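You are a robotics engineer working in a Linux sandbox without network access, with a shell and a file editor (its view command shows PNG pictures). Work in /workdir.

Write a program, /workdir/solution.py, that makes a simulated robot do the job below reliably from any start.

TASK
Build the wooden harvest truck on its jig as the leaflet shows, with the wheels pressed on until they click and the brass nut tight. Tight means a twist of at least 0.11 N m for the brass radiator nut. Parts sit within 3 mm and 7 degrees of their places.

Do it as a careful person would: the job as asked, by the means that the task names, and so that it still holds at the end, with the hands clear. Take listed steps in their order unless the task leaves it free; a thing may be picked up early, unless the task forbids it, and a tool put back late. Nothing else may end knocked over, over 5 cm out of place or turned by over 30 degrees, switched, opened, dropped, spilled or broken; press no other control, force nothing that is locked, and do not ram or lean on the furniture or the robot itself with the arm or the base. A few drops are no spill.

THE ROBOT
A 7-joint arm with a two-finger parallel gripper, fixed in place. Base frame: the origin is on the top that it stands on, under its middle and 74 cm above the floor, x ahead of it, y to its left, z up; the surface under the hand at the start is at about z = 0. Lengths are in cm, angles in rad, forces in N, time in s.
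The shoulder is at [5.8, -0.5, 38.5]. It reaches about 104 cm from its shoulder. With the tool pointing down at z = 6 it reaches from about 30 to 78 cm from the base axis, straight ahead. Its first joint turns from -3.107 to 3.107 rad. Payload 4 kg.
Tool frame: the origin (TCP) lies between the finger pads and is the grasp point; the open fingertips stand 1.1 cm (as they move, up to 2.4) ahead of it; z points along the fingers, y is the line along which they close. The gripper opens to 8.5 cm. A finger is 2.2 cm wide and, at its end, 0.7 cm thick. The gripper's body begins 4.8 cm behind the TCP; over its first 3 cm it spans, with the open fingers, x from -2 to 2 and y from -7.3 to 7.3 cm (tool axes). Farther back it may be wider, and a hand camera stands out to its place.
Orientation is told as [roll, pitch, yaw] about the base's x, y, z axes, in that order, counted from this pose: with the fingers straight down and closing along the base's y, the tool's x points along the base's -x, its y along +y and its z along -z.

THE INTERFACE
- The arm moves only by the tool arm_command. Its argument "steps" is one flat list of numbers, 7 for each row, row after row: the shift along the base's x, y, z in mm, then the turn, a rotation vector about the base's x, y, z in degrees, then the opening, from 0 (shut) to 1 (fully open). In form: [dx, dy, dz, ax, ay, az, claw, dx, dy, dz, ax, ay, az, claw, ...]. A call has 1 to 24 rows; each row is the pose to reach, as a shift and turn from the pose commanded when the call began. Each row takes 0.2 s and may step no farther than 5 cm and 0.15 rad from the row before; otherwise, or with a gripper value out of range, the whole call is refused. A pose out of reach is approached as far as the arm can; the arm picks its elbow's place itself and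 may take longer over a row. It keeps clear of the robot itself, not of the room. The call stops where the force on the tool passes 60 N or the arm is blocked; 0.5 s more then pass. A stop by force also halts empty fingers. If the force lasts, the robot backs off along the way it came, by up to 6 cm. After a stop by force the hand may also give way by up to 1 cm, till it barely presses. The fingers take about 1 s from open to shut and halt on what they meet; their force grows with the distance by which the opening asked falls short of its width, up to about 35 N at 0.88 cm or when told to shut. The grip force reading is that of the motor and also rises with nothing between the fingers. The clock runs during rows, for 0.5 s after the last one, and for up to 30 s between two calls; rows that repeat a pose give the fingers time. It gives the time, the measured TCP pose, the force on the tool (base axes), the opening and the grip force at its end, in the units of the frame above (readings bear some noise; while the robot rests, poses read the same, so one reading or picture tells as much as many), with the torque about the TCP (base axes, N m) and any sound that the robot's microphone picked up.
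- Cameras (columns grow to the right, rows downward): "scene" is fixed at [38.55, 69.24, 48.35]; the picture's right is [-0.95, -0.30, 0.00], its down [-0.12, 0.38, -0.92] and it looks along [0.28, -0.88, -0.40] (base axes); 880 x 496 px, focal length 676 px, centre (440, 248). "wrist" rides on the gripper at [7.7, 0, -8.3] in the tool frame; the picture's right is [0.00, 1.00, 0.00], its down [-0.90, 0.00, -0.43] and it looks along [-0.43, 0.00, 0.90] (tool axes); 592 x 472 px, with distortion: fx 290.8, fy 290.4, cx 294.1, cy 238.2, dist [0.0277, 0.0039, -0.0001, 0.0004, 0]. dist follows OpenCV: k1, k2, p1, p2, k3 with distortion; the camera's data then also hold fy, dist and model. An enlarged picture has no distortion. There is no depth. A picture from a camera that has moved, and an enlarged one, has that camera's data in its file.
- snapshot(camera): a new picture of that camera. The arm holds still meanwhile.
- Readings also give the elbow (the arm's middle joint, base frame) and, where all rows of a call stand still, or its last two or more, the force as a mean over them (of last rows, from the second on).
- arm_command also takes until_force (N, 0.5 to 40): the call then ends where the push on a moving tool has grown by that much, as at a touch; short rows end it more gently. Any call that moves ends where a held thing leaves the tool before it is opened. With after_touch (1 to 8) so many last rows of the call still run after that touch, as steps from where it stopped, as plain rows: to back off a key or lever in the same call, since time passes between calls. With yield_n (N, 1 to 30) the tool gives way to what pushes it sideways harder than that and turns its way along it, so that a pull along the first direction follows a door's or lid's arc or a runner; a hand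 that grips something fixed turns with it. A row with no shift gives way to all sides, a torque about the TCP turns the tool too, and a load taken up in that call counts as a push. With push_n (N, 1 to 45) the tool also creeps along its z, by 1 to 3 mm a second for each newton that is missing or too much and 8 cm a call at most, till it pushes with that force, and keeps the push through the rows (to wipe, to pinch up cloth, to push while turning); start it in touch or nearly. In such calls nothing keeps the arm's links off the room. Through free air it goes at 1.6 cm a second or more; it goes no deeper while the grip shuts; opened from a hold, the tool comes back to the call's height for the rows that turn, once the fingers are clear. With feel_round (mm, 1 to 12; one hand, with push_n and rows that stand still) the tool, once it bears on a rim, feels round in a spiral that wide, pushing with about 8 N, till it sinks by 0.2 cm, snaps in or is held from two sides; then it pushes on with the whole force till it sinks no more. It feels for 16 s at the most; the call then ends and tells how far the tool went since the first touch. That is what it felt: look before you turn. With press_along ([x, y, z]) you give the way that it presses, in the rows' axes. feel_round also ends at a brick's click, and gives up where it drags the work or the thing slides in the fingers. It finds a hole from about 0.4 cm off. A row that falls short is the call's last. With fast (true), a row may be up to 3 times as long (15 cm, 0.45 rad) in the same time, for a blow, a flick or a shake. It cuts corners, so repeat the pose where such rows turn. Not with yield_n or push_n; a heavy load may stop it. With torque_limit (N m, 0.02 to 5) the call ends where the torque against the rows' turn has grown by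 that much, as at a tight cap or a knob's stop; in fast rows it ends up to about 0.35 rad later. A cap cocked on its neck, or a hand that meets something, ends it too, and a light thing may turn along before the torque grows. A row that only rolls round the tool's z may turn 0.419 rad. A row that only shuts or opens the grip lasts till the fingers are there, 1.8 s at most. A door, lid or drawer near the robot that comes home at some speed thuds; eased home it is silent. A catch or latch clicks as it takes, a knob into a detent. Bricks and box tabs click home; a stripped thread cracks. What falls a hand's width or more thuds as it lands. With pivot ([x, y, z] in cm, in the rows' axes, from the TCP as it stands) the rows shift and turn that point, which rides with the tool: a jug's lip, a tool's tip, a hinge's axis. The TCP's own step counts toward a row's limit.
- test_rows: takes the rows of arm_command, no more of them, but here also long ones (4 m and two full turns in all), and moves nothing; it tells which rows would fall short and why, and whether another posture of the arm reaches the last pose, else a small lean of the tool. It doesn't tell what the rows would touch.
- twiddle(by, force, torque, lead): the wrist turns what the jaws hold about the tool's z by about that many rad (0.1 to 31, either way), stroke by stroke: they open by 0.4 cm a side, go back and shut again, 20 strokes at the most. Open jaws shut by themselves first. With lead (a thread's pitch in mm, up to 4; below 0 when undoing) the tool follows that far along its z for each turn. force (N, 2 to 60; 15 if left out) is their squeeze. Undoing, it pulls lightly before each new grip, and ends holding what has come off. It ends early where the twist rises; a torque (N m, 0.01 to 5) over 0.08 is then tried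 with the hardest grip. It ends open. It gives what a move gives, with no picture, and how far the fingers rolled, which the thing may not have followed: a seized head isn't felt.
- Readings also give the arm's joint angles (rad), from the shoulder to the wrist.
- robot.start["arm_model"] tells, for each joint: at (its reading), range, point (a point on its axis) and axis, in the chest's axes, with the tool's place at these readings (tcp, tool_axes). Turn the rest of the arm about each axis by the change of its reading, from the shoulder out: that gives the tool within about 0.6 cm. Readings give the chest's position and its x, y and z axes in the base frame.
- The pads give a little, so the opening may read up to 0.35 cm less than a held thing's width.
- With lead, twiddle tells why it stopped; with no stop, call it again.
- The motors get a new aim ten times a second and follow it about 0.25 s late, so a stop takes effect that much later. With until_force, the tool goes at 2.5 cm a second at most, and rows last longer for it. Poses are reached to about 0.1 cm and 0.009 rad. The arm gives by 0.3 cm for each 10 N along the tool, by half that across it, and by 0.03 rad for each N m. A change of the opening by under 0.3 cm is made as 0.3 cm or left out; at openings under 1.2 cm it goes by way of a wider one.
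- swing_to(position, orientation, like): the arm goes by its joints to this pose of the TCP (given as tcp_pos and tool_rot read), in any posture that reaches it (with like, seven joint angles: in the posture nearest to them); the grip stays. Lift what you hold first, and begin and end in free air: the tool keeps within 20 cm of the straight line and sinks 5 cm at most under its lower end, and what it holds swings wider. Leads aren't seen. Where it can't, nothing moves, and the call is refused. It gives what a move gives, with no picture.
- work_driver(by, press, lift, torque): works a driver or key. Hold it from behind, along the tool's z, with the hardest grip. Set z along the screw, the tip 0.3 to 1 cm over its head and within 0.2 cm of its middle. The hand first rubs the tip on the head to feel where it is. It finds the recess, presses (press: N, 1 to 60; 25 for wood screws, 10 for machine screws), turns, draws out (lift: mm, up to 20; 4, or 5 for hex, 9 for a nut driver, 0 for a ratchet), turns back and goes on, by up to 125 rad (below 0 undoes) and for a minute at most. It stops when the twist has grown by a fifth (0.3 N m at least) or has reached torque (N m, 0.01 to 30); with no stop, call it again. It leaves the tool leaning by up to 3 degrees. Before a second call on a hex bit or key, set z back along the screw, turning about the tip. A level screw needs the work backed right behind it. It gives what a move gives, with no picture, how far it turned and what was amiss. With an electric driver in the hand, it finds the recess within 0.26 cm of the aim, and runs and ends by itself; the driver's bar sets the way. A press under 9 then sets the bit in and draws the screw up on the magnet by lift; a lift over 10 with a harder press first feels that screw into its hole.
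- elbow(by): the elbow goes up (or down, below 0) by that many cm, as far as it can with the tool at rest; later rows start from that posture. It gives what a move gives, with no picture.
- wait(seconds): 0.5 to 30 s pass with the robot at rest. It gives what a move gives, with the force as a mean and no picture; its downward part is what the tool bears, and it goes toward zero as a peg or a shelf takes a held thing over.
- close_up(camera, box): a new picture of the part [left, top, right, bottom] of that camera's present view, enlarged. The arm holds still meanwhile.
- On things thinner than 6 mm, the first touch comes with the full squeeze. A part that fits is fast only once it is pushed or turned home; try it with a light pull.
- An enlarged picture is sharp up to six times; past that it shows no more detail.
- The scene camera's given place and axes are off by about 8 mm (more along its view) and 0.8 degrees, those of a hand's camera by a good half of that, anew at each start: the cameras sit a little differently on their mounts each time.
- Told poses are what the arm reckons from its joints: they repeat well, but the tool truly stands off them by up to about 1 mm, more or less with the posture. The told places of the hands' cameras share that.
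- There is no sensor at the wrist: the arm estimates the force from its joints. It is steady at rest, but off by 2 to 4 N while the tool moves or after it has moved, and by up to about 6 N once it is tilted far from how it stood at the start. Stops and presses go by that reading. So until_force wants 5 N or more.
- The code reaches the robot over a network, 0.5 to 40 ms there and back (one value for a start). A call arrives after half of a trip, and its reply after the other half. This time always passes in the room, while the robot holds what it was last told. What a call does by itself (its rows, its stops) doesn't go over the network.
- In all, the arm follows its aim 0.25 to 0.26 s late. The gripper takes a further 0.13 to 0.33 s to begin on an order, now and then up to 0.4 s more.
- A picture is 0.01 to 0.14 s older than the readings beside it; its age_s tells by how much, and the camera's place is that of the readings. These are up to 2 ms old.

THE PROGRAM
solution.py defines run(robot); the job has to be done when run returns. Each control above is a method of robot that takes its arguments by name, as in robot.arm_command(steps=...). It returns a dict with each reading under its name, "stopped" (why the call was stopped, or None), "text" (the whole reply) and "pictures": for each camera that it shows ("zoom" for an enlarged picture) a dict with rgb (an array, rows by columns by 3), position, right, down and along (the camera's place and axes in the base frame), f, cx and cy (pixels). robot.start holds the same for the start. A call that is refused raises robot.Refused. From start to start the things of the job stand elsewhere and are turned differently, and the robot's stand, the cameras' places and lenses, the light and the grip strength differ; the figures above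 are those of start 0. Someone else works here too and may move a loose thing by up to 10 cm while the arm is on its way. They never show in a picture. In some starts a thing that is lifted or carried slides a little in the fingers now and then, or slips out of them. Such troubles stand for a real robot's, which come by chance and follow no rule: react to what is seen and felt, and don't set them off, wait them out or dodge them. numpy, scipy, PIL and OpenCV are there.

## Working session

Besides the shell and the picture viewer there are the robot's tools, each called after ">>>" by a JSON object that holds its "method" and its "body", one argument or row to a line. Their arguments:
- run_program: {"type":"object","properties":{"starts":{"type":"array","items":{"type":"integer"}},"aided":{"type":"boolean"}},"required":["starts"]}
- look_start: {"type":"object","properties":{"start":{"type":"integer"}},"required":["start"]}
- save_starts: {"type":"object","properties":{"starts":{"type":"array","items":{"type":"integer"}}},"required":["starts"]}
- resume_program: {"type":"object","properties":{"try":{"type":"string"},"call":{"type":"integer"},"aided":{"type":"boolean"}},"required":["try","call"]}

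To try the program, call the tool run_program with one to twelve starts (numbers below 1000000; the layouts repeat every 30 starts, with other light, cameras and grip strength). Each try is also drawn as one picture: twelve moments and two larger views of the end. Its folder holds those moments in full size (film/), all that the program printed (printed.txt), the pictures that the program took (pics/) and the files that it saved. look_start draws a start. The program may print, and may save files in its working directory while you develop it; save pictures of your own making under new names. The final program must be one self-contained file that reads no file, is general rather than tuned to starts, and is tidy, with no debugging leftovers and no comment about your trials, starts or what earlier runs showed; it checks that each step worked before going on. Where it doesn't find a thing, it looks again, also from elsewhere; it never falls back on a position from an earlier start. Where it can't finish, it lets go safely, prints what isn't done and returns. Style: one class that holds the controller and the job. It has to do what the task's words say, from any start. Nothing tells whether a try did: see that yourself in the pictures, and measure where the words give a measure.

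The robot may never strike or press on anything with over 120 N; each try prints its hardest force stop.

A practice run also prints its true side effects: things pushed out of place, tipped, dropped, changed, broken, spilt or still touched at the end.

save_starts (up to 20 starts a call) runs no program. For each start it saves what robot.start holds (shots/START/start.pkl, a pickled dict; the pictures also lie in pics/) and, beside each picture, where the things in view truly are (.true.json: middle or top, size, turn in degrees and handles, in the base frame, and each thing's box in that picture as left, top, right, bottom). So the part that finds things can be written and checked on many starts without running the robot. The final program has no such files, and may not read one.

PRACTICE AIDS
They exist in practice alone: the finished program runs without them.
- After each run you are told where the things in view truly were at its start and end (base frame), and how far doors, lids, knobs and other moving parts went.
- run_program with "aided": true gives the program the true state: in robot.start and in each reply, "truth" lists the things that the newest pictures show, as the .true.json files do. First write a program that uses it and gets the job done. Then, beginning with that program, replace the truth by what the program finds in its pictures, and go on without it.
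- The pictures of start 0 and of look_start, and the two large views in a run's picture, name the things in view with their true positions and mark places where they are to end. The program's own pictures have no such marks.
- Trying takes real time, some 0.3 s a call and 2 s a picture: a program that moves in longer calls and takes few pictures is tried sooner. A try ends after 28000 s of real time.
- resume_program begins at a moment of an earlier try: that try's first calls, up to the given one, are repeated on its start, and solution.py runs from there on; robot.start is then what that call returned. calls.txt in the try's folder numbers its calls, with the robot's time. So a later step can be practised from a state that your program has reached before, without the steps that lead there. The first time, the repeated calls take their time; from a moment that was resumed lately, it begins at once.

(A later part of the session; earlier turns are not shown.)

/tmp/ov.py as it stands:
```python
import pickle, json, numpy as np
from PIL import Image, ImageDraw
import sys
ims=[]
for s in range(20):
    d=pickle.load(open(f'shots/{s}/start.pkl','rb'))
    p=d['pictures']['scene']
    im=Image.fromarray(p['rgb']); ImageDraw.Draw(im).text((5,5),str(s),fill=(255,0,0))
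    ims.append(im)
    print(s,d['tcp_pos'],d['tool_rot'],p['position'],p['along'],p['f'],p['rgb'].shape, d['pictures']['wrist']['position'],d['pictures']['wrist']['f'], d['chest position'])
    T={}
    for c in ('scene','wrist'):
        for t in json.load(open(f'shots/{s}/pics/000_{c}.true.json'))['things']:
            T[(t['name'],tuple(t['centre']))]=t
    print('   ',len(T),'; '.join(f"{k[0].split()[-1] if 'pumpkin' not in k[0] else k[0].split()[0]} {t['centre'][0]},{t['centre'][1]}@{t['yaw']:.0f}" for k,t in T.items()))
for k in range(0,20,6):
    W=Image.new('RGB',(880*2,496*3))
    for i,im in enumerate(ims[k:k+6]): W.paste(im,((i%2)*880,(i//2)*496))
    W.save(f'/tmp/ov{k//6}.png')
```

```bash
cd /workdir/dev/src; cat 45_find.py 47_survey.py 50_plan.py
```

```text
    def refit(self, views, thing, guesses, leeway, **options):
        """The best of the fits from several first guesses."""
        return max((self.fit(views, thing, guess, leeway, **options) for guess in guesses), key=lambda found: found[1])

    def work_area(self):
        """A grid of points, half a cm apart, on the part of the table where things may be."""
        if self.chassis is None:
            return np.stack(np.meshgrid(np.arange(15, 95, 0.5), np.arange(-55, 55, 0.5), [0.0]), -1)[:, :, 0]
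        grid = np.stack(np.meshgrid(np.arange(-56, 60, 0.5), np.arange(-25, 34, 0.5), [-DECK_HEIGHT]), -1)[:, :, 0]
        return apply(self.chassis, grid)

    def likeness(self, view, thing, known):
        """How well each pixel has a thing's colour, and where the work area is in open view."""
        grid = self.work_area()
        seen = self.in_sight(view, grid.reshape(-1, 3), known).reshape(grid.shape[:2])
        if seen.sum() < 200:
            return np.zeros(view.tints.shape[:2], np.float32), seen
        table = self.sample(view.tints, self.project(view, grid)[0])[seen]
        tints = view.tints - np.median(table[table[:, 2] >= np.percentile(table[:, 2], 40)], 0)
        off = np.maximum(thing.colour[:, 0] - tints, tints - thing.colour[:, 1]).clip(0) / [0.02, 0.02, 0.12]
        return cv2.GaussianBlur(np.exp(-0.5 * (off ** 2).sum(2)).astype(np.float32), (0, 0), 1.2), seen

    def find(self, view, thing, rests, known):
        """Looks for a thing that lies in one of these ways; gives its pose and how sure that is.

        Patches of its colour on the open table are tried: the pose whose outline best encloses the
        patch is fitted to the edges there.
        """
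        grid = self.work_area()
        like, seen = self.likeness(view, thing, known)
        height = apply(rests[0], thing.middle)[2]
        cover = self.sample(like, self.project(view, grid + height * UP)[0]) * seen
        spread = np.sqrt(thing.size[0] * thing.size[1])
        cover = cv2.GaussianBlur(cover, (0, 0), 0.55 * spread) - cv2.GaussianBlur(cover, (0, 0), 1.5 * spread)
        best = None, 0.0
        for _ in range(5):
            peak = np.unravel_index(cover.argmax(), cover.shape)
            if cover[peak] < 0.06:
                break
            for share, guess in self.enclose(view, like, thing, rests, grid[peak], known):
                pose, quality = self.fit([view], thing, guess, ON_TABLE, 0.6, solids=known)
                if quality * min(share / 0.6, 1) + 0.05 * share > best[1]:
                    best = pose, quality * min(share / 0.6, 1) + 0.05 * share
            cover[norm(grid - grid[peak], axis=2) < 2 + thing.size.max() / 3] = 0
        return best

    def enclose(self, view, like, thing, rests, spot, known):
        """The poses round a spot whose outlines best part a thing's colour from the rest, with their scores."""
        span = 1 + thing.size.max() / 6
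        shifts = np.array(list(product(*[np.linspace(-span, span, 13)] * 2, [0])))
        guesses = []
        for rest, yaw in product(rests, np.arange(0, 2 * pi, pi / 24 if thing.size.max() > 10 else pi / 12)):
            pose = about(2, yaw) @ rest
            pose = shifted(pose, spot - apply(pose, thing.middle) * [1, 1, 0])
            scale = self.project(view, spot)[1][0]
            points, normals = self.trace(view, thing.patches, pose, scale * thing.size.max() / 14)
            seen = self.in_sight(view, points, known)
            if seen.sum() <= 0.6 * len(points):
                continue
            pixels = self.project(view, points[seen] + shifts[:, None])[0]
            scores = sum(side * self.sample(like, pixels - side * depth * scale * normals[seen]).mean(1)
                         for side in (1, -1) for depth in (0.25, min(0.25 + thing.size[:2].min() / 8, 0.7))) / 2
            guesses.append((scores.max(), shifted(pose, shifts[scores.argmax()])))
        guesses.sort(key=lambda guess: -guess[0])
        return [guess for guess in guesses[:8] if guess[0] > max(0.2, 0.75 * guesses[0][0])]

    def aim(self, point, distance, headings=np.arange(12) * pi / 6, slants=(0, 0.25, -0.25, 0.45, -0.45, -0.7)):
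        """Brings the camera to where it looks down at a point, in the easiest of the given ways."""
        ways = np.array([about(2, yaw) @ about(1, -slant) @ TOOL_DOWN @ about(2, pi / 2)
                         for yaw, slant in product(headings, slants)])
        cameras = shifted(ways, point - distance * ways[:, :3, 2])
        poses = cameras @ inv(CAMERA)
        joints = arm_joints(poses[:, None], SWIVELS)
        cost = strain(joints) + 0.25 * np.abs(joints - self.now['joint angles']).max(-1)
        joints = joints[np.arange(len(poses)), np.nan_to_num(cost, nan=np.inf).argmin(1)]
        cost = np.nan_to_num(cost, nan=np.inf, posinf=np.inf).min(1) + 1.5 * np.abs(np.tile(slants, len(headings)))
        for k in np.argsort(cost)[:np.isfinite(cost).sum()]:
            if self.room(joints[k][None])[0] >= 2.5 and not hidden(cameras[k, :3, 3], point[None], self.screens)[0]:
                self.travel(poses[k])
                return True
        return False

    # Taking stock.

    def find_chassis(self):
        """Rises clear of everything and looks for the chassis round where the scene camera points."""
        scene = self.robot.start['pictures']['scene']
        middle = scene['position'] + scene['along'] * (10 - scene['position'][2]) / scene['along'][2]
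        self.move(shifted(self.aimed, UP * max(36 - self.aimed[2, 3], 0)))
        for aside in ((0, 0), (8, 0), (-8, 0), (0, 10), (0, -10)):
            sight = (self.aimed @ CAMERA)[:3]
            seen = sight[:, 3] - sight[:, 2] * sight[2, 3] / sight[2, 2]
            self.feel(shifted(self.aimed, np.r_[middle[:2] + aside - seen[:2], 0]), 3.5)
            self.call('wait', seconds=0.5)
            pose, sure = self.find(self.look(), CHASSIS, [flat(z=DECK_HEIGHT)], STAND)
            if sure > 0.4:
                guesses = [pose @ flat(x, y, yaw=yaw) for x, y, yaw in product((-0.5, 0, 0.5), (-0.3, 0.3), BOTH)]
                pose, sure = self.refit([self.look(pose[:3, 3], 26)], CHASSIS, guesses, LEVEL)
            if sure > 0.8:
                return flat(*pose[:2, 3], DECK_HEIGHT, heading(pose))
        raise Setback('the chassis was not found')

    def calibrate(self):
        """Looks at the chassis from several sides to learn its pose and how the camera sits on the hand."""
        views, poses = [], []
        outward = np.arctan2(*(self.chassis[:2, 3] - SHOULDER[:2])[::-1]) + pi
        for x, yaw, slant in ((-8, 2.3, 0.45), (8, 1.2, 0.6), (-8, 0.4, 0), (8, -0.3, 0.45), (-8, -1.3, 0.1), (8, -2.3, 0.45)):
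            spot = apply(self.chassis, (x, 0, 0))
            if self.aim(spot, 22, outward + yaw + np.array([-0.2, 0, 0.2]), [slant, slant - 0.2]):
                view = self.look(apply(self.chassis, (x / 2, 0, 0)), 20)
                guesses = [self.chassis @ flat(x, y) for x, y in product(np.linspace(-1.4, 1.4, 5), repeat=2)]
                pose, quality = self.refit([view], CHASSIS, guesses, LEVEL, reach=0.6)
                if quality > 0.8:
                    views.append(view)
                    poses.append(pose)
        if len(views) < 4:
            raise Setback('the chassis was not seen well enough')
        matches = [self.match(view, CHASSIS, pose, 0.06, []) for view, pose in zip(views, poses)]

        def misses(x):
            error, chassis = frame(x[:3], x[3:6]), self.chassis @ frame(x[6:9], x[9:])
            return np.concatenate([(apply(inv(view.told @ error) @ chassis, found.points) * found.planes).sum(1)
                                   for view, found in zip(views, matches)] + [np.full(8, x[8] / 3)])

        x = least_squares(misses, np.zeros(12), loss='soft_l1', f_scale=0.03).x
        self.mount_error, self.chassis = frame(x[:3], x[3:6]), self.chassis @ frame(x[6:9], x[9:])
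        self.table = self.chassis[2, 3] - DECK_HEIGHT

    def find_leaflet(self, views):
        """The pose behind the chassis at which the leaflet's rim is palest against its surroundings."""
        x, y, yaw = np.meshgrid(np.arange(-21, 22, 1.5), np.arange(22, 39, 1.0), np.radians(np.arange(-27, 28, 3)))
        poses = self.chassis @ shifted(about(2, yaw.ravel()), np.c_[x.ravel(), y.ravel(), np.full(x.size, -DECK_HEIGHT)])
        rim = LEAFLET.outlines[0][0]
        scores = 0
        for view in views:
            like = self.likeness(view, LEAFLET, self.screens)[0]
            inner, outer = (self.sample(like, self.project(view, apply(poses, rim + share * (rim - LEAFLET.middle)))[0])
                            for share in (-0.07, 0.07))
            scores += (inner - outer).sum(1)
        return self.refit(views, LEAFLET, poses[np.argsort(-scores)[:6]], ON_TABLE, reach=1.0)

    def cover(self, *but):
        """The solids that may hide something from the camera."""
        held = placed(self.tool() @ self.in_hand, grown(self.held.kind.solids, 0.1)) if self.held not in (None, *but) else []
        return self.obstacles(but, table=False) + held

    def confirm(self, thing, pose):
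        """Fits a thing on the table anew, in an enlarged picture and every way round."""
        middle = apply(pose, thing.middle)
        view = self.look(middle, 4 + 1.2 * thing.size.max())
        yaws = [0] if thing.symmetries is ROUND else BOTH + ACROSS if thing is CAB else BOTH
        guesses = [shifted(about(2, yaw) @ shifted(pose, -middle), middle + (x, y, 0))
                   for yaw, x, y in product(yaws, (-0.5, 0, 0.5), (-0.5, 0, 0.5))]
        pose, quality = self.refit([view], thing, guesses, ON_TABLE, solids=self.cover())
        points = apply(pose, np.r_[thing.skin, [thing.middle]])
        return pose, quality * (clearance(points[None], np.zeros(len(points)), self.cover())[0] > -0.5)

    def viewpoints(self, first=()):
        """Takes the camera over the table from place to place, and round again turned another way."""
        spots = [apply(self.chassis, (x, y, -DECK_HEIGHT)) for x, y in ((0, 0), (-30, -1), (32, -1), (0, 12))]
        for distance, headings in ((42, np.arange(12) * pi / 6), (34, [2.6, 3.1, 3.6]), (34, [1.1, 1.6, 2.1]), (34, [4.2, 4.7, 5.2])):
            for spot in list(first) + spots:
                if self.aim(spot, distance, np.arctan2(*(spot - SHOULDER)[1::-1]) + np.array(headings)):
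                    yield self.look()

    def take_stock(self):
        """Finds the chassis, the leaflet, the racks and the loose parts."""
        self.chassis = self.find_chassis()
        self.screens = STAND + placed(self.chassis, [box((-36, 22, -5), (36, 44, 24))])
        self.calibrate()
        views = []
        for view in self.viewpoints([apply(self.chassis, (0, 14, -DECK_HEIGHT))]):
            views.append(view)
            leaflet, quality = self.find_leaflet(views)
            if quality > 0.5:
                self.screens = STAND + placed(leaflet, grown(LEAFLET.solids, 0.7))
                break
        missing = [(WHEEL_RACK, WHEEL_SLOTS), (PANEL_RACK, PANEL_SLOTS)] + [(loose, []) for loose in (CAB, HOOD, BALE, ORANGE, WHITE, NUT)]
        for view in self.viewpoints():
            for base, slots in list(missing):
                thing = assembly(base, slots)
                pose, sure = self.find(view, thing, [flat(z=self.table)], self.cover())
                if sure > 0.35:
                    pose, sure = self.confirm(thing, pose)
                if sure > 0.62:
                    missing = [entry for entry in missing if entry[0] is not base]
                    self.parts += [Part(kind=member, pose=pose @ slot) for member, slot in [(base, np.eye(4))] + slots]
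            if not missing:
                return
        raise Setback('not found: ' + ', '.join(base.name for base, _ in missing))

    def search(self, part):
        """Looks for a part that is not where it was, first round there."""
        for _, view in zip(range(3), self.viewpoints([part.pose[:3, 3] * [1, 1, 0]])):
            pose, sure = self.find(view, part.kind, [flat(z=self.table)], self.cover())
            if sure > 0.35:
                pose, sure = self.confirm(part.kind, pose)
            if sure > 0.62:
                part.pose, part.lost = pose, False
                return
        raise Setback(f'the {part.kind.name} was not found')

    # Choosing grips.

    def rate(self, part, pose, hold, taking, wanted=True, ignoring=()):
        """For each grip of a set, the cost and the tool pose to take the part from a pose or to leave it there."""
        tools = (pose @ part.kind.symmetries)[:, None] @ hold.poses
        cost = 1.5 * np.arccos(np.clip(-tools[..., 2, 2], -1, 1)) + np.abs(tools[..., 2, 1])
        cost[(tools[..., 2, 2] > -0.4) | (np.abs(tools[..., 2, 1]) > 0.7) | ~np.asarray(wanted)] = np.inf
        live = np.isfinite(cost)
        grip = tools[live]
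        entry = pose[:3, :3] @ part.kind.entry if not taking and pose[2, 3] > self.table + 3 else np.zeros(3)
        carried = [grip, shifted(grip, 1.3 * entry), shifted(grip, 1.3 * entry + 3 * UP)]
        empty = [grip @ flat(z=-back) for back in (0, 2, 4, 7)]
        extra = sum(strain(arm_joints(poses[:, None], SWIVELS)) for poses in (grip, carried[-1], empty[-1])).min(1) / 3
        others = self.obstacles([part, *ignoring])
        own = placed(pose, part.kind.solids)
        spare = SPARE if taking else 0.55
        least = -0.05 if part is self.held else 0.1
        for stack, width, solids in ((carried, hold.width, others), (empty, hold.width + spare, others + own)):
            balls = hand_balls(min(width, FULL_OPENING))
            for poses in stack:
                good = np.isfinite(extra)
                gap = clearance(apply(poses[good], balls[:, :3]), balls[:, 3], solids)
                extra[good] += np.where(gap > least, 0.5 * np.maximum(0.3 - gap, 0), np.inf)
        cost[live] += extra
        best, index = cost.argmin(0), np.arange(cost.shape[1])
        return cost[best, index], tools[best, index]

    def in_the_way(self, part, goal):
        """The loose parts that a part would touch on its last stretch to a goal."""
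        entry = goal[:3, :3] @ part.kind.entry
        points = np.concatenate([apply(goal, part.kind.skin) + 1.3 * share * entry for share in (0, 0.5, 1)])
        return [other for other in self.parts if other is not part and other.kind.grips and other.place is None
                and clearance(points[None], np.zeros(len(points)), placed(other.pose, other.kind.solids))[0] < 0.7]

    def transfer(self, part, goal, start=None, ignoring=()):
        """The best single grip that takes a part to a goal, from a start or from where it is, or None."""
        in_hand = part is self.held and start is None
        holds = part.kind.grips
        if in_hand:
            holds = [SimpleNamespace(width=self.opening(), poses=inv(self.in_hand)[None], costs=np.zeros(1))]
        plans = []
        for hold in holds:
            wanted = True
            if part.kind is NUT and goal[2, 3] > self.table + 3:
                wanted = (hold.poses[:, 2, 2] < -0.997) & (norm(hold.poses[:, :2, 3], axis=1) < 0.2)
            cost, leave = self.rate(part, goal, hold, False, wanted, ignoring)
            take_cost, take = (0, leave) if in_hand else self.rate(
                part, part.pose if start is None else start, hold, True, np.isfinite(cost), ignoring)
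            cost += hold.costs + take_cost
            k = cost.argmin()
            if np.isfinite(cost[k]):
                plans.append(SimpleNamespace(part=part, cost=cost[k], width=hold.width, take=take[k],
                                             leave=leave[k], goal=leave[k] @ inv(hold.poses[k])))
        return min(plans, key=lambda plan: plan.cost, default=None)

    def free_spots(self, part):
        """Places on the table, the handiest first, where a part can be put down and taken up again."""
        spots = apply(self.chassis, list(product(np.arange(-39, 40, 3), np.arange(-15, 22, 3), [-DECK_HEIGHT])))
        solids = self.obstacles([part], table=False) + placed(self.chassis, [box((-13, -7, -4), (13, 7, 5))])
        gap = sum(clearance(spots[:, None] + UP, np.array([radius]), solids) for radius in (3, 6))
        cost = np.abs(norm(spots[:, :2] - SHOULDER[:2], axis=1) - 50) / 8 + norm(spots - part.pose[:3, 3], axis=1) / 30 - gap
        cost[gap < part.kind.size.max() - 6] = np.inf
        for _ in range(5):
            spot = spots[cost.argmin()]
            if np.isfinite(cost.min()):
                yield spot
            cost[norm(spots - spot, axis=1) < 8] = np.inf

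    def detour(self, part, goal=None):
        """A grip that takes a part to a free spot, from where another can take it on to the goal; or None."""
        for spot in self.free_spots(part) if part.kind not in (WHEEL, GRILLE, SIDE, TAILGATE) else ():
            plans = []
            for yaw in np.arange(0, 2 * pi / len(part.kind.symmetries), pi / 4):
                plan = self.transfer(part, flat(*spot, yaw))
                onward = plan and (goal is None or self.transfer(part, goal, plan.goal))
                if onward:
                    plan.cost += getattr(onward, 'cost', 0)
                    plans.append(plan)
            if plans:
                return min(plans, key=lambda plan: plan.cost)
        return None

    def next_move(self, thing, goal):
        """The next move toward getting a part of a kind to a goal, and whether it is the last."""
        parts = [self.held] if self.held else [part for part in self.parts if part.kind is thing and part.place is None]
        if parts[0].kind is not thing or (self.held and self.in_the_way(self.held, goal)):
            return self.detour(self.held), False
        for other in self.in_the_way(parts[0], goal):
            if other not in parts:
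                return self.detour(other), False
        plans = [plan for plan in (self.transfer(part, goal) for part in parts) if plan]
        if plans:
            return min(plans, key=lambda plan: plan.cost), True
        for part in parts:
            plan = self.detour(part, goal)
            if plan:
                return plan, False
        if self.held:
            return self.detour(self.held), False
        neighbours = sorted((other for other in self.parts if other.kind.grips and other.place is None and other not in parts),
                            key=lambda other: min(norm((other.pose - pose)[:3, 3]) for pose in (goal, parts[0].pose)))
        for count in (1, 2, 3):
            if self.transfer(parts[0], goal, ignoring=neighbours[:count]):
                return self.detour(neighbours[count - 1]), False
        return None, False
```

```bash
cd /workdir/dev/src; cat 60_job.py; cat ../diag.py; cat ../ov.py; cat ../plan_test.py; cat ../truthworld.py; cat /tmp/s.py; nproc; free -g
```

```text
    # Handling parts.

    def close_look(self, thing, pose):
        return self.look(apply(pose, thing.middle), 3 + 1.2 * thing.size.max())

    def pick(self, plan):
        """Takes a part with the planned grip and lifts it clear."""
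        part, thing = plan.part, plan.part.kind
        grip = inv(part.pose) @ plan.take
        self.open(plan.width + SPARE)
        self.travel(plan.take @ flat(z=-7))
        for back in (2.5, 0):
            guesses = [shifted(part.pose, (x, y, 0)) for x, y in product((0, -0.4, 0.4) if back else (0,), repeat=2)]
            pose, quality = self.refit([self.close_look(thing, part.pose)], thing, guesses, ON_TABLE, solids=self.cover(part))
            if quality < 0.6:
                part.lost = True
                raise Setback(f'the {thing.name} is not where it was')
            part.pose = pose
            self.move(pose @ grip @ flat(z=-back), 0.4 + back, until_force=8)
        self.open(0)
        if not -0.4 < self.opening() - plan.width < 0.2:
            self.open(plan.width + SPARE)
            part.lost = True
            raise Setback(f'the {thing.name} was not gripped')
        self.held = part
        self.gripped = self.in_hand = shifted(inv(grip), (inv(self.tool()) @ part.pose - inv(grip))[:3, 3] * [1, 0, 1])
        self.move(shifted(self.aimed, 1.5 * UP), 0.3)
        self.move(self.above(self.aimed))
        self.inspect()

    def inspect(self):
        """Measures how the held part sits in the fingers."""
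        thing, tool = self.held.kind, self.tool()
        views = [self.close_look(thing, tool @ self.in_hand)]
        options = dict(reach=0.25, axes=tool, solids=self.cover(self.held))
        pose, quality = self.fit(views, thing, tool @ self.gripped, GRIPPED, **options)
        if quality < 0.72 or np.abs(apply(pose - tool @ self.gripped, thing.skin)).max() > 0.25:
            pads = flat(z=fingertip(self.opening()) - 0.7)
            guesses = [tool @ pads @ flat(x, 0, z) @ about(1, angle) @ inv(pads) @ self.gripped
                       for x, z, angle in product((0, -0.4, 0.4), (0, 0.4, 0.8, -0.4), (0, -0.15, 0.15, -0.3, 0.3))]
            slid, better = self.refit(views, thing, guesses, SLID, **options)
            if better > quality + 0.1 or quality >= 0.72:
                pose, quality, self.gripped = slid, better, inv(tool) @ slid
            if quality < 0.5:
                raise Setback(f'the {thing.name} is not seen in the hand')
        self.in_hand = inv(tool) @ pose

    def truck_in(self, view):
        """The pose of the chassis as the camera has it in this view."""
        fitted = [part for part in self.parts if part.place is not None]
        truck = assembly(CHASSIS, [(part.kind, part.place) for part in fitted])
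        held = placed(self.tool() @ self.in_hand, grown(self.held.kind.solids, 0.1)) if self.held else []
        pose, quality = self.fit([view], truck, self.chassis, NEARLY, 0.25, self.chassis, held)
        if quality < 0.5:
            raise Setback('the truck is not where it was')
        shift = inv(self.chassis) @ pose
        self.chassis = self.chassis @ flat(*shift[:2, 3] / 2, 0, heading(shift) / 2)
        for part in fitted:
            part.pose = self.chassis @ part.place
        return pose

    def line_up(self, place, offset):
        """Brings the held part to an offset from its place; gives the tool's pose with the part in that place."""
        for _ in range(4):
            self.inspect()
            home = self.truck_in(self.look()) @ place @ inv(self.in_hand)
            miss = np.abs(apply((shifted(home, offset) - self.aimed) @ self.in_hand, self.held.kind.skin)).max()
            self.move(shifted(home, offset), 1.0, until_force=8)
            if miss < 0.3:
                return home
        raise Setback('the part does not keep still')

    def short_of(self, pose, way):
        return (pose - self.tool())[:3, 3] @ way

    def push_home(self, home, way):
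        """Pushes the held part to where it belongs, with little force; tells whether it got there."""
        beyond = shifted(home, 0.12 * way)
        for left in np.arange((beyond - self.aimed)[:3, 3] @ way // 2.4, -1, -1):
            if self.feel(shifted(beyond, -2.4 * left * way), 0.1, until_force=6):
                break
        return self.short_of(home, way) < 0.2

    def press_wheel(self, home, way):
        """Slides the held wheel onto its axle and presses on, by small steps, just till it clicks."""
        at_rest = np.array(self.now['wrist_force'])
        for depth in np.arange(-0.2, 0.45, 0.06):
            stopped = self.feel(shifted(home, depth * way), 0.1, until_force=8)
            if 'snap' in self.now['text']:
                return True
            if stopped or (at_rest - self.now['wrist_force']) @ way > 11:
                break
        return False

    def screw_nut(self, home, way):
        """Sets the held nut on its stud and turns it until it is tight."""
        self.feel(shifted(home, 0.65 * UP), 0.05, until_force=5)
        for _ in range(5):
            self.call('twiddle', by=30, force=15, torque=0.16, lead=1.0)
            self.aimed, self.claw = self.tool(), self.opening() / FULL_OPENING
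            if 'rose to the torque' in self.now['text']:
                break
        return True

    def insert(self, plan):
        """Carries the held part to its place on the truck, seats it, lets go and checks it."""
        part, thing = plan.part, plan.part.kind
        place = inv(self.chassis) @ plan.goal
        entry = plan.entry
        way = -entry / norm(entry)
        seat = self.press_wheel if thing is WHEEL else self.screw_nut if thing is NUT else self.push_home
        self.travel(self.above(shifted(plan.goal @ inv(self.in_hand), entry - 0.35 * way)))
        for aside in ((0, 0), (0, 0), (0.13, 0), (-0.13, 0), (0, 0.13), (0, -0.13)):
            home = self.line_up(place, entry - 0.35 * way)
            if seat(shifted(home, np.cross(way, self.chassis[:3, 0]) * aside[1] + self.chassis[:3, 0] * aside[0]), way):
                break
            self.move(shifted(home, entry - 0.5 * way), 0.3)
        else:
            raise Setback(f'the {thing.name} does not go in')
        self.let_go(plan.goal)
        view = self.look()
        goal = self.truck_in(view) @ place
        pose, quality = self.fit([view], thing, goal, NEARLY * [1, 1, 1, 10, 10, 10], 0.3, solids=self.cover(part))
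        if quality < 0.45 or np.abs(apply(pose - goal, thing.skin)).max() > 0.35:
            part.lost = True
            raise Setback(f'the {thing.name} is not in its place')
        part.place = place

    def put_down(self, plan):
        """Stands the held part on the table."""
        self.travel(self.above(plan.leave))
        self.inspect()
        home = plan.goal @ inv(self.in_hand)
        self.move(shifted(home, 0.8 * UP), 1.0, until_force=8)
        self.push_home(home, -UP)
        self.let_go(plan.goal)

    def let_go(self, pose):
        self.open(self.width + 0.55)
        self.held.pose, self.held = pose, None
        self.move(self.aimed @ flat(z=-7), 0.7)

    def recover(self):
        """Gets back into free air after a setback, and takes note if the part has left the hand."""
        self.call('wait', seconds=1)
        if self.held and not -0.45 < self.opening() - self.width < 0.25:
            self.held.pose, self.held.lost, self.held = self.tool() @ self.in_hand, True, None
        if not self.held and self.room(np.array([self.now['joint angles']]))[0] < 2:
            self.feel(self.aimed @ flat(z=-4), 1.0, until_force=10)
        self.feel(self.above(self.aimed), 1.0, until_force=10)

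    def install(self, thing, place):
        """Gets a part of a kind to its place on the truck."""
        for _ in range(14):
            goal = self.chassis @ place
            try:
                for part in list(self.parts):
                    if part.lost:
                        self.open(FULL_OPENING)
                        try:
                            self.search(part)
                        except Setback as setback:
                            print(setback)
                            self.parts.remove(part)
                if not any(part.kind is thing and part.place is None for part in self.parts):
                    raise Impasse(f'no {thing.name}')
                plan, last = self.next_move(thing, goal)
                if not plan:
                    raise Impasse(f'there is no way to get the {thing.name} to its place')
                if not self.held:
                    self.width = plan.width
                    self.pick(plan)
                elif not last:
                    self.put_down(plan)
                else:
                    plan.entry = goal[:3, :3] @ thing.entry
                    return self.insert(plan)
            except Setback as setback:
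                print(setback)
                self.recover()
        raise Impasse(f'the {thing.name} could not be fitted')

    def build(self):
        self.take_stock()
        for thing, place in STEPS:
            try:
                self.install(thing, place)
            except Impasse as impasse:
                print('IMPASSE', impasse)
                if self.held:
                    return
        self.feel(shifted(self.aimed, 10 * UP))


def run(robot):
    TruckBuilder(robot).build()

import time, pickle, os, traceback
np.set_printoptions(precision=2,suppress=True,linewidth=170)
def _sh(P): return '%.2f %.2f %.2f|%.1f %.1f %.1f'%(*P[:3,3],*np.degrees(Rotation.from_matrix(P[:3,:3]).as_rotvec()))
class Dev(TruckBuilder):
    log=[]; tag=''; n=0; F=open('diag.txt','w')
    def say(self,*a): print(f'[{self.n} {self.now["time"]:.0f}]',*a,file=self.F,flush=True)
    def view_of(self,pic):
        v=super().view_of(pic); self.n+=1
        self.log.append(dict(tag=self.tag,n=self.n,pic=pic,read={k:x for k,x in self.now.items() if k not in('pictures',)},mount=self.mount_error,chassis=self.chassis,fits=[],
            state=[(p.kind.name,p.pose,p.place,p.lost) for p in self.parts],screens=self.screens,held=self.held and self.held.kind.name,in_hand=self.in_hand)); v.entry=self.log[-1]; return v
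    def call(self,c,**a):
        st=super().call(c,**a); r=self.now; self.n+=1
        extra=[l[:70] if 'stopped in' in l else l for k,l in enumerate(r['text'].split('\n')) if ('heard' in l or 'stopped' in l or 'reach' in l or (c=='twiddle' and k>11)) and 'joints allow' not in l]
        if extra or self.loud: self.say('   ',c,np.array(r['tcp_pos']),'F',np.array(r['wrist_force']),'op',r['opening'],' / '.join(extra)[:600])
        return st
    loud=False; depth=0
    def search(self,part):
        try: return super().search(part)
        finally:
            for t in self.now.get('truth',[]):
                if t['name'].endswith(part.kind.name.split()[-1]) or (t['tilt'] and 'wheel' not in t['name']): self.say('  TRUTH',t['name'],t['centre'],'yaw',t['yaw'],'tilt',t['tilt'],t['foot_top_z'])
    def fit(self,views,thing,pose,*a,**k):
        p,q=super().fit(views,thing,pose,*a,**k)
        if not self.depth: self.note(views,thing,pose,p,q)
        return p,q
    def note(self,views,thing,pose,p,q):
        ax=self.chassis if thing.name=='chassis' and self.chassis is not None else self.tool()
        d=ax[:3,:3].T@(apply(p,thing.middle)-apply(pose,thing.middle)); r=np.degrees(ax[:3,:3].T@turn_between(pose,p))
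        self.say('  fit',len(self.log)-1,thing.name,d,r.round(1),'q %.2f'%q); views[-1].entry['fits'].append((thing.name,pose,p,q))
    def refit(self,views,thing,guesses,*a,**k):
        self.depth+=1; p,q=super().refit(views,thing,guesses,*a,**k); self.depth-=1
        if not self.depth: self.note(views,thing,guesses[len(guesses)//2],p,q)
        return p,q
    def find(self,view,thing,*a,**k):
        self.depth+=1; p,q=super().find(view,thing,*a,**k); self.depth-=1
        if q>0.3: self.say('  find',len(self.log)-1,thing.name,_sh(p),'%.2f'%q)
        return p,q
def _wrap(name,loud=False):
    def f(self,*a,**k):
        old=self.tag,self.loud; nm=[getattr(getattr(getattr(x,'part',x),'kind',x),'name','') for x in a]
        self.tag=name+' '+' '.join(n for n in nm if n); self.loud=loud
        pl=[x for x in a if hasattr(x,'leave')]
        self.say(self.tag,*(['cost %.1f w %.1f tilt %.0f/%.0f'%(pl[0].cost,pl[0].width,np.degrees(np.arccos(-pl[0].take[2,2])),np.degrees(np.arccos(min(1,-pl[0].leave[2,2]))))] if pl else []), *(['home',a[0][:3,3]] if loud and len(a) and np.shape(a[0])==(4,4) else []))
        try: return getattr(TruckBuilder,name)(self,*a,**k)
        except Setback as e:
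            self.say('SETBACK in',name,str(e)[:90],'at',self.now['tcp_pos'],'op',self.now['opening']); raise
        finally: self.tag,self.loud=old
    setattr(Dev,name,f)
for _n in 'calibrate pick insert recover stage put_down check clear_away'.split():
    if hasattr(TruckBuilder,_n): _wrap(_n)
for _n in 'push_home press_wheel screw_nut'.split(): _wrap(_n,True)
def run(robot):
    d=Dev(robot); t=time.time()
    try: d.build()
    finally:
        pickle.dump(d.log,open('log.pkl','wb')); d.say('END real %.0f s'%(time.time()-t), 'chassis',d.chassis is not None and _sh(d.chassis))
# usage: ov.py run "idx list" cols scale : overlays the logged fits (last = magenta, first guess = cyan)
exec(open('/workdir/dev/vt.py').read())
KINDS={k.name:k for k in (WHEEL,CAB,GRILLE,HOOD,NUT,BALE,SIDE,TAILGATE,ORANGE,WHITE,CHASSIS,WHEEL_RACK,PANEL_RACK,LEAFLET)}
def lview(b,l):
    b.mount_error=l['mount']; return view(b,l)
if __name__=='__main__':
    L=pickle.load(open(f'/workdir/runs/{sys.argv[1]}/log.pkl','rb')); b=builder(); ims=[]; idx=eval(sys.argv[2])
    for i in idx:
        v=lview(b,L[i]); last={n:p for n,g,p,q in L[i]['fits']}
        ims.append(draw(b,v,[(KINDS[n],p) for n,p in last.items()]))
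        for n,g,p,q in L[i]['fits']: print(i,n,show(inv(b.tool())@p),'%.2f'%q)
    mont(ims,int(sys.argv[3]),'/tmp/m.png',[f"{i} {L[i]['tag']}" for i in idx],float(sys.argv[4]))
import sys,time,pickle; sys.path.insert(0,'/workdir/dev')
exec(open('/workdir/dev/full.py').read())
from lay import things,short
exec(open('/workdir/dev/truthworld.py').read())
np.set_printoptions(precision=2,suppress=True,linewidth=160)
for s in eval(sys.argv[1]):
    T=things(s)
    if s==2: T.append(dict(name='chassis',centre=[53.1,-12,5.6],yaw=180))
    if not any('chassis' in t['name'] for t in T): continue
    R=SimpleNamespace(start=pickle.load(open(f'/workdir/shots/{s}/start.pkl','rb')))
    b=TruckBuilder(R); world_from_truth(b,T); out=[]; t0=time.time()
    for kd,pl in STEPS:
        c=[p for p in b.parts if p.kind is kd and p.place is None]
        if not c: out.append(kd.name+':missing'); continue
        g=b.chassis@pl
        for i in range(5):
            plan,last=b.next_move(kd,g)
            if plan is None: out.append(kd.name.upper()+':NONE'); c[0].pose=g; c[0].place=pl; break
            if not last or plan.cost>4: out.append(f"{'' if last else '>'}{plan.part.kind.name[:4]}:{plan.cost:.1f}/{np.degrees(np.arccos(-plan.take[2,2])):.0f}/{np.degrees(np.arccos(min(1,-plan.leave[2,2]))):.0f}")
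            plan.part.pose=plan.goal
            if last: plan.part.place=pl; break
    print(s,f'{time.time()-t0:.1f}s',' '.join(out))
def kind_of(name):
    if 'holder' in name: return None
    for k in (WHEEL,CAB,GRILLE,HOOD,NUT,BALE,SIDE,TAILGATE): 
        if name.endswith(k.name): return k
    if name.startswith('orange'): return ORANGE
    if name.startswith('white'): return WHITE
def truth_pose(t):
    k=kind_of(t['name']); x,y,z=t['centre']; a=np.radians(t['yaw'])
    if k is WHEEL: return flat(x,y,z,a)
    z=t['foot_top_z'][0]
    if k in (GRILLE,TAILGATE): return flat(x,y,z+1.1,a+pi/2)
    if k is SIDE: return flat(x,y,z+1.1,a)
    return flat(x,y,z,a)
def world_from_truth(b,T):
    b.table=0.0; b.screens=list(STAND); b.parts=[]
    for t in T:
        P=flat(*t['centre'][:2],0,np.radians(t['yaw'])); k=kind_of(t['name'])
        if 'chassis' in t['name']: b.chassis=P@flat(z=4.2)
        elif 'leaflet' in t['name']: b.screens=b.screens+placed(P,grown(LEAFLET.solids,.7))
        elif k: b.parts.append(Part(kind=k,pose=truth_pose(t)))
    W=[p.pose for p in b.parts if p.kind is WHEEL]
    if len(W)==4: b.parts.append(Part(kind=WHEEL_RACK,pose=flat(*np.mean(W,0)[:2,3],0,heading(W[0]))))
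    G=[p.pose for p in b.parts if p.kind is GRILLE]; S=[p.pose for p in b.parts if p.kind is TAILGATE]
    if G and S:
        d=(G[0]-S[0])[:3,3]/3.8; b.parts.append(Part(kind=PANEL_RACK,pose=flat(*(S[0][:3,3]-1.9*d)[:2],0,np.arctan2(d[1],d[0])-pi/2)))
exec(open('/workdir/dev/ov.py').read().split("if __name__")[0])
def restore(b,l):
    b.now=l['read']; b.aimed=b.tool(); b.mount_error=l['mount']; b.chassis=l['chassis']; b.screens=l['screens']
    b.parts=[Part(kind=KINDS[n],pose=p,place=pl,lost=lo) for n,p,pl,lo in l['state']]
    b.held=next((p for p in b.parts if p.kind.name==l['held'] and p.place is None),None); b.in_hand=b.gripped=l['in_hand']
L=pickle.load(open('/workdir/runs/014_start2/log.pkl','rb')); b=builder(); restore(b,L[-1]); b.in_hand=inv(b.tool())@L[-1]['fits'][-1][2]
plan,last=b.next_move(HOOD,b.chassis@STEPS[6][1]); print(last,plan.cost,show(plan.leave))
t=b.above(plan.leave); q0=np.array(b.now['joint angles']); r=b.route(q0,b.posture(t)); print(q0); print(r); print(arm_frames(r)[1][:,:3,3], b.tool()[:3,3])
2
               total        used        free      shared  buff/cache   available
Mem:               3           0           3           0           0           3
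Swap:              0           0           0
```

```bash
cd /workdir/runs; ls; grep -n -i "setback\|IMPASSE" 014_start5/diag.txt | head -20; grep -n "^\[.*\] \(pick\|insert\|push_home\)" 014_start5/diag.txt | head -60
```

```text
002_start0
003_start0
004_start0
005_start9
006_start9
007_start0
007_start8
008_start31
008_start32
008_start34
008_start35
008_start37
008_start40
008_start42
008_start47
009_start31
010_start3
010_start6
010_start9
011_start3
012_start3
013_start3
013_start6
014_start1
014_start11
014_start12
014_start13
014_start14
014_start15
014_start16
014_start2
014_start4
014_start5
014_start7
014_start9
015_start2
181:[307 698] SETBACK in insert the truck is not where it was at [54.46, -7.84, 10.3] op 3.8
187:[313 706] SETBACK in insert the truck is not where it was at [54.36, -7.71, 16.14] op 3.8
193:[319 716] SETBACK in insert the truck is not where it was at [53.83, -7.2, 16.15] op 3.8
197:[323 729] SETBACK in insert the held thing left the tool; the commanded pose is now the measured one at [53.78, -4.55, 14.86] op 0.0
213:[350 767] SETBACK in insert the truck is not where it was at [51.09, -7.99, 18.23] op 0.68
218:[356 775] SETBACK in insert the truck is not where it was at [51.14, -7.99, 18.22] op 0.68
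223:[362 780] SETBACK in insert the truck is not where it was at [51.08, -7.96, 18.23] op 0.68
228:[368 785] SETBACK in insert the truck is not where it was at [51.07, -7.95, 18.2] op 0.68
233:[374 789] SETBACK in insert the truck is not where it was at [51.1, -7.95, 18.26] op 0.68
238:[380 794] SETBACK in insert the truck is not where it was at [51.1, -7.93, 18.25] op 0.68
243:[386 799] SETBACK in insert the truck is not where it was at [51.17, -7.96, 18.26] op 0.68
248:[392 803] SETBACK in insert the truck is not where it was at [51.11, -7.95, 18.19] op 0.68
253:[398 808] SETBACK in insert the truck is not where it was at [51.13, -7.94, 18.26] op 0.68
258:[404 813] SETBACK in insert the truck is not where it was at [51.13, -7.93, 18.19] op 0.68
263:[410 817] SETBACK in insert the truck is not where it was at [51.11, -7.95, 18.22] op 0.68
268:[416 822] SETBACK in insert the truck is not where it was at [51.17, -7.95, 18.23] op 0.68
273:[422 827] SETBACK in insert the truck is not where it was at [51.17, -7.96, 18.29] op 0.68
27:[44 84] pick wheel cost 0.6 w 5.0 tilt 10/0
31:[56 113] insert wheel cost 0.0 w 4.9 tilt 0/0
45:[74 133] pick nut cost 0.1 w 2.1 tilt 0/0
51:[90 161] push_home  home [67.99 -0.04  2.59]
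53:[93 168] pick wheel cost 0.6 w 5.0 tilt 10/0
57:[104 192] insert wheel cost 0.1 w 4.9 tilt 1/1
72:[123 219] pick wheel cost 0.6 w 5.0 tilt 10/0
76:[135 242] insert wheel cost 0.0 w 4.9 tilt 0/0
91:[153 268] pick wheel cost 1.0 w 5.0 tilt 13/8
95:[164 290] insert wheel cost 0.3 w 4.9 tilt 8/8
107:[179 316] pick cab cost 0.6 w 5.8 tilt 8/8
111:[190 334] insert cab cost 0.3 w 5.8 tilt 8/8
116:[199 342] push_home  home [ 57.85 -11.18   9.68]
120:[203 350] pick grille cost 0.0 w 0.8 tilt 0/0
124:[214 370] insert grille cost 0.1 w 0.8 tilt 1/1
130:[223 381] push_home  home [ 64.95 -18.48   8.65]
134:[227 389] pick hood cost 0.1 w 4.8 tilt 0/0
138:[238 403] insert hood cost 0.1 w 4.8 tilt 0/0
143:[247 415] push_home  home [ 62.41 -15.72   8.01]
148:[252 429] pick nut cost 0.0 w 2.1 tilt 0/0
153:[264 459] insert nut cost 0.0 w 2.0 tilt 0/0
165:[281 657] pick bale cost 0.8 w 3.8 tilt 0/0
169:[293 676] insert bale cost 0.1 w 3.8 tilt 0/0
175:[302 690] push_home  home [54.48 -7.83  6.87]
183:[309 704] insert bale cost 0.1 w 3.8 tilt 1/1
189:[315 711] insert bale cost 0.7 w 3.8 tilt 23/23
195:[321 720] insert bale cost 2.3 w 3.8 tilt 50/50
205:[335 745] pick side cost 0.2 w 0.7 tilt 0/0
209:[346 764] insert side cost 0.1 w 0.7 tilt 1/1
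215:[352 773] insert side cost 0.1 w 0.7 tilt 1/1
220:[358 778] insert side cost 0.1 w 0.7 tilt 0/0
225:[364 783] insert side cost 0.1 w 0.7 tilt 1/1
230:[370 788] insert side cost 0.1 w 0.7 tilt 0/0
235:[376 792] insert side cost 0.1 w 0.7 tilt 1/1
240:[382 797] insert side cost 0.1 w 0.7 tilt 1/1
245:[388 801] insert side cost 0.1 w 0.7 tilt 1/1
250:[394 806] insert side cost 0.1 w 0.7 tilt 1/1
255:[400 811] insert side cost 0.1 w 0.7 tilt 1/1
260:[406 815] insert side cost 0.1 w 0.7 tilt 1/1
265:[412 820] insert side cost 0.1 w 0.7 tilt 1/1
270:[418 825] insert side cost 0.1 w 0.7 tilt 1/1
```

```bash
cd /workdir; cat dev/slides.py; cat dev/vt.py; python dev/slides.py 014_start1 014_start3 014_start4 014_start5 014_start9 014_start12 014_start13 014_start14 2>&1 | tail -50
```

```text
# free in-hand fits for every close-up with a held part; prints the runs of pictures where the part moved
exec(open('/workdir/dev/ov.py').read().split("if __name__")[0])
for r in sys.argv[1:]:
    L=pickle.load(open(f'/workdir/runs/{r}/log.pkl','rb')); b=builder(); seq=[]
    def flush():
        if seq and max(max(abs(d[0]),abs(d[1]),abs(d[2])/12) for _,_,d,_ in seq)>0.1: print(r,seq[0][1],' | '.join('%d: %.2f %.2f %.1f q%.2f'%(i,*d,q) for i,_,d,q in seq[:5]))
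        seq.clear()
    for i,l in enumerate(L):
        if not l['held']: flush(); continue
        if not any(n==l['held'] for n,*_ in l['fits']): continue
        v=lview(b,l); b.chassis=l['chassis']; b.screens=l['screens']; th=KINDS[l['held']]; tool=b.tool()
        b.parts=[Part(kind=KINDS[n],pose=p,place=pl,lost=lo) for n,p,pl,lo in l['state']]
        if not seq: first=l['in_hand']
        sol=b.obstacles([x for x in b.parts if x.kind is th and x.place is None],table=False)
        p,q=b.fit([v],th,[f for f in l['fits'] if f[0]==th.name][-1][2],SLID,0.25,tool,sol); h=inv(tool)@p
        pad=np.array([0,0,fingertip(b.opening())-0.7]); d=apply(h@inv(first),pad)-pad
        seq.append((i,th.name,(d[0],d[2],np.degrees(turn_between(first,h)[1])),q))
    flush()
import sys,pickle,time; sys.path.insert(0,'/workdir/dev')
exec(open('/workdir/dev/full.py').read()); exec(open('/workdir/dev/truthworld.py').read())
from mont import mont
np.set_printoptions(precision=3,suppress=True,linewidth=160)
def builder(s=9):
    b=TruckBuilder(SimpleNamespace(start=pickle.load(open(f'/workdir/shots/{s}/start.pkl','rb')))); b.mount_error=np.eye(4); return b
def view(b,l):
    b.now=l['read']; v=b.view_of(l['pic']); v.rgb=l['pic']['rgb']; return v
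def draw(b,v,items,solids=(),crop=None):
    im=v.rgb.copy()
    for th,pose in items:
        P,N=b.trace(v,th.outlines,pose,4); ok=b.in_sight(v,P,list(solids)+placed(pose,grown(th.solids,-0.14)))
        for u,o in zip(b.project(v,P)[0],ok):
            if o: cv2.circle(im,(int(u[0]*16),int(u[1]*16)),12,(255,0,255),-1,cv2.LINE_AA,4)
    return im
def show(P): return '%.3f %.3f %.3f | %s'%(*P[:3,3],np.degrees(Rotation.from_matrix(P[:3,:3]).as_euler('xyz')).round(2))
014_start1 cab 55: 0.05 -0.12 -0.1 q0.98 | 56: -0.00 -0.01 0.2 q0.83 | 58: 0.07 -0.16 -0.2 q0.90
014_start1 grille 63: 0.01 -0.11 0.2 q0.94 | 64: 0.00 -0.06 -0.9 q0.92 | 66: 0.01 -0.10 -0.0 q0.93
014_start1 nut 99: 0.08 -0.14 0.1 q0.96 | 100: 0.08 -0.14 0.1 q0.97 | 102: 0.09 -0.15 0.1 q0.98
014_start1 side 115: 0.10 -0.17 0.6 q0.76 | 116: 0.07 -0.16 0.6 q0.77 | 118: 0.11 -0.22 1.0 q0.74
014_start1 side 123: 0.03 -0.11 0.3 q0.71 | 124: 0.13 -0.23 1.1 q0.72 | 126: 0.20 -0.30 1.1 q0.74
014_start1 tailgate 131: 0.11 -0.26 1.0 q0.85 | 132: 0.11 -0.24 0.8 q0.83 | 134: 0.13 -0.28 1.1 q0.91
014_start1 orange pumpkin 143: 0.08 -0.14 -0.7 q0.91 | 144: 0.10 -0.16 -0.5 q0.91 | 146: 0.10 -0.18 -1.1 q0.94
014_start1 white pumpkin 151: 0.11 -0.14 -0.4 q0.85 | 152: 0.15 -0.21 -1.1 q0.90 | 154: 0.15 -0.21 -1.1 q0.89
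Traceback (most recent call last):
  File "/workdir/dev/slides.py", line 4, in <module>
    L=pickle.load(open(f'/workdir/runs/{r}/log.pkl','rb')); b=builder(); seq=[]
                  ~~~~^^^^^^^^^^^^^^^^^^^^^^^^^^^^^^^^^^^
FileNotFoundError: [Errno 2] No such file or directory: '/workdir/runs/014_start3/log.pkl'
```

```bash
cd /workdir; sed -n 165,182p runs/014_start5/diag.txt; python dev/slides.py 013_start3 014_start2 014_start4 014_start5 014_start12 2>&1 | tail -40
```

```text
[281 657] pick bale cost 0.8 w 3.8 tilt 0/0
[286 668]   fit 88 bale [ 0.27  0.44 -0.08] [ 0.  -0.2  0. ] q 1.00
[288 671]   fit 89 bale [ 0.06  0.02 -0.  ] [ 0. -0.  0.] q 0.98
[293 676]   fit 90 bale [-0.03  0.01 -0.  ] [0.1 0.  0.1] q 0.98
[293 676] insert bale cost 0.1 w 3.8 tilt 0/0
[297 685]   fit 91 bale [-0.01  0.02 -0.01] [-0.1  0.   0. ] q 0.96
[298 685]   fit 92 chassis [-0.01  0.    0.06] [0.1 0.1 0.1] q 0.88
[300 688]   fit 93 bale [0.01 0.01 0.08] [ 0.   2.9 -0.1] q 0.99
[300 688]   fit 93 bale [ 0.37  0.01 -0.68] [-0.   2.7 -0. ] q 0.98
[301 688]   fit 94 chassis [0.02 0.01 0.03] [0.1 0.1 0. ] q 0.87
[302 690] push_home  home [54.48 -7.83  6.87]
[303 693]     arm_command [54.54 -7.81  9.16] F [-0.7 -0.8  0.4] op 3.8 
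[304 696]     arm_command [54.56 -7.82  8.05] F [ 0.7 -1.4  0.2] op 3.8 stopped in row 15: the force on the tool changed by as much as was ask
[306 698]   fit 95 bale [ 0.03  0.02 -0.02] [-0.1  2.6 -0.4] q 0.70
[306 698]   fit 95 bale [ 0.4   0.   -0.86] [ 0.  -3.8  0. ] q 0.85
[307 698]   fit 96 chassis [-0.11  0.14  0.23] [ 0.1  0.  -0.1] q 0.31
[307 698] SETBACK in insert the truck is not where it was at [54.46, -7.84, 10.3] op 3.8
[307 698] recover 
013_start3 grille 57: 0.05 -0.04 -0.0 q0.96 | 58: 0.06 -0.08 0.6 q0.92 | 60: 0.07 -0.10 0.8 q1.00
013_start3 side 89: 0.05 -0.07 0.0 q0.76 | 90: 0.08 -0.10 0.3 q0.65 | 92: 0.21 -0.29 1.4 q0.71
013_start3 side 96: 0.03 -0.08 0.1 q0.79 | 97: 0.26 -0.46 2.1 q0.66 | 99: 0.65 -0.92 3.2 q0.71 | 100: 0.23 -0.39 1.7 q0.69 | 102: 0.37 -0.53 1.6 q0.70
013_start3 tailgate 106: 0.04 -0.10 -0.1 q0.84 | 107: 0.24 -0.90 -4.5 q0.73 | 109: 0.18 -0.48 -0.8 q0.73 | 110: 0.13 -0.34 -1.0 q0.72 | 111: 1.09 -0.62 -34.7 q0.76
014_start2 grille 62: 0.14 -0.12 -0.1 q0.83 | 63: 0.04 -0.01 -0.4 q0.83 | 65: 0.07 -0.05 -0.1 q0.93
014_start2 hood 70: 0.71 0.95 2.4 q0.77
014_start4 grille 62: 0.07 -0.12 -0.1 q0.92 | 63: 0.13 -0.26 1.5 q0.85 | 65: 0.09 -0.18 0.7 q0.93 | 67: 0.09 -0.19 0.7 q0.91 | 69: 0.10 -0.19 0.7 q0.91
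014_start4 nut 104: 0.13 -0.26 0.2 q0.97 | 105: 0.14 -0.26 0.2 q0.96
014_start4 nut 108: 0.12 0.75 0.1 q0.98
014_start4 nut 113: 0.05 -0.28 -0.4 q0.99
014_start4 side 133: 0.11 -0.20 0.3 q0.78 | 134: 0.16 -0.31 1.4 q0.71 | 136: 0.55 -0.81 3.3 q0.69 | 138: 1.43 -1.75 12.5 q0.56
014_start5 nut 30: 0.06 -0.09 -0.1 q0.99 | 31: 0.08 -0.11 0.0 q0.98
014_start5 grille 66: 0.02 -0.06 0.0 q0.89 | 67: 0.04 0.67 -1.9 q0.96 | 69: 0.03 0.66 -1.5 q0.90
014_start5 nut 82: 0.08 -0.15 0.1 q0.98 | 83: 0.06 -0.13 0.0 q0.98 | 85: 0.05 -0.11 -0.1 q0.98
014_start5 bale 90: -0.02 -0.01 0.0 q0.99 | 91: -0.02 -0.01 -0.0 q0.96 | 93: -0.04 0.01 2.7 q0.98 | 95: -0.04 0.13 -1.2 q0.85 | 97: 0.04 0.28 -23.3 q0.99
014_start12 side 102: 0.07 -0.10 0.6 q0.76 | 103: 0.09 -0.08 0.1 q0.72 | 105: 0.10 -0.11 0.5 q0.74
```

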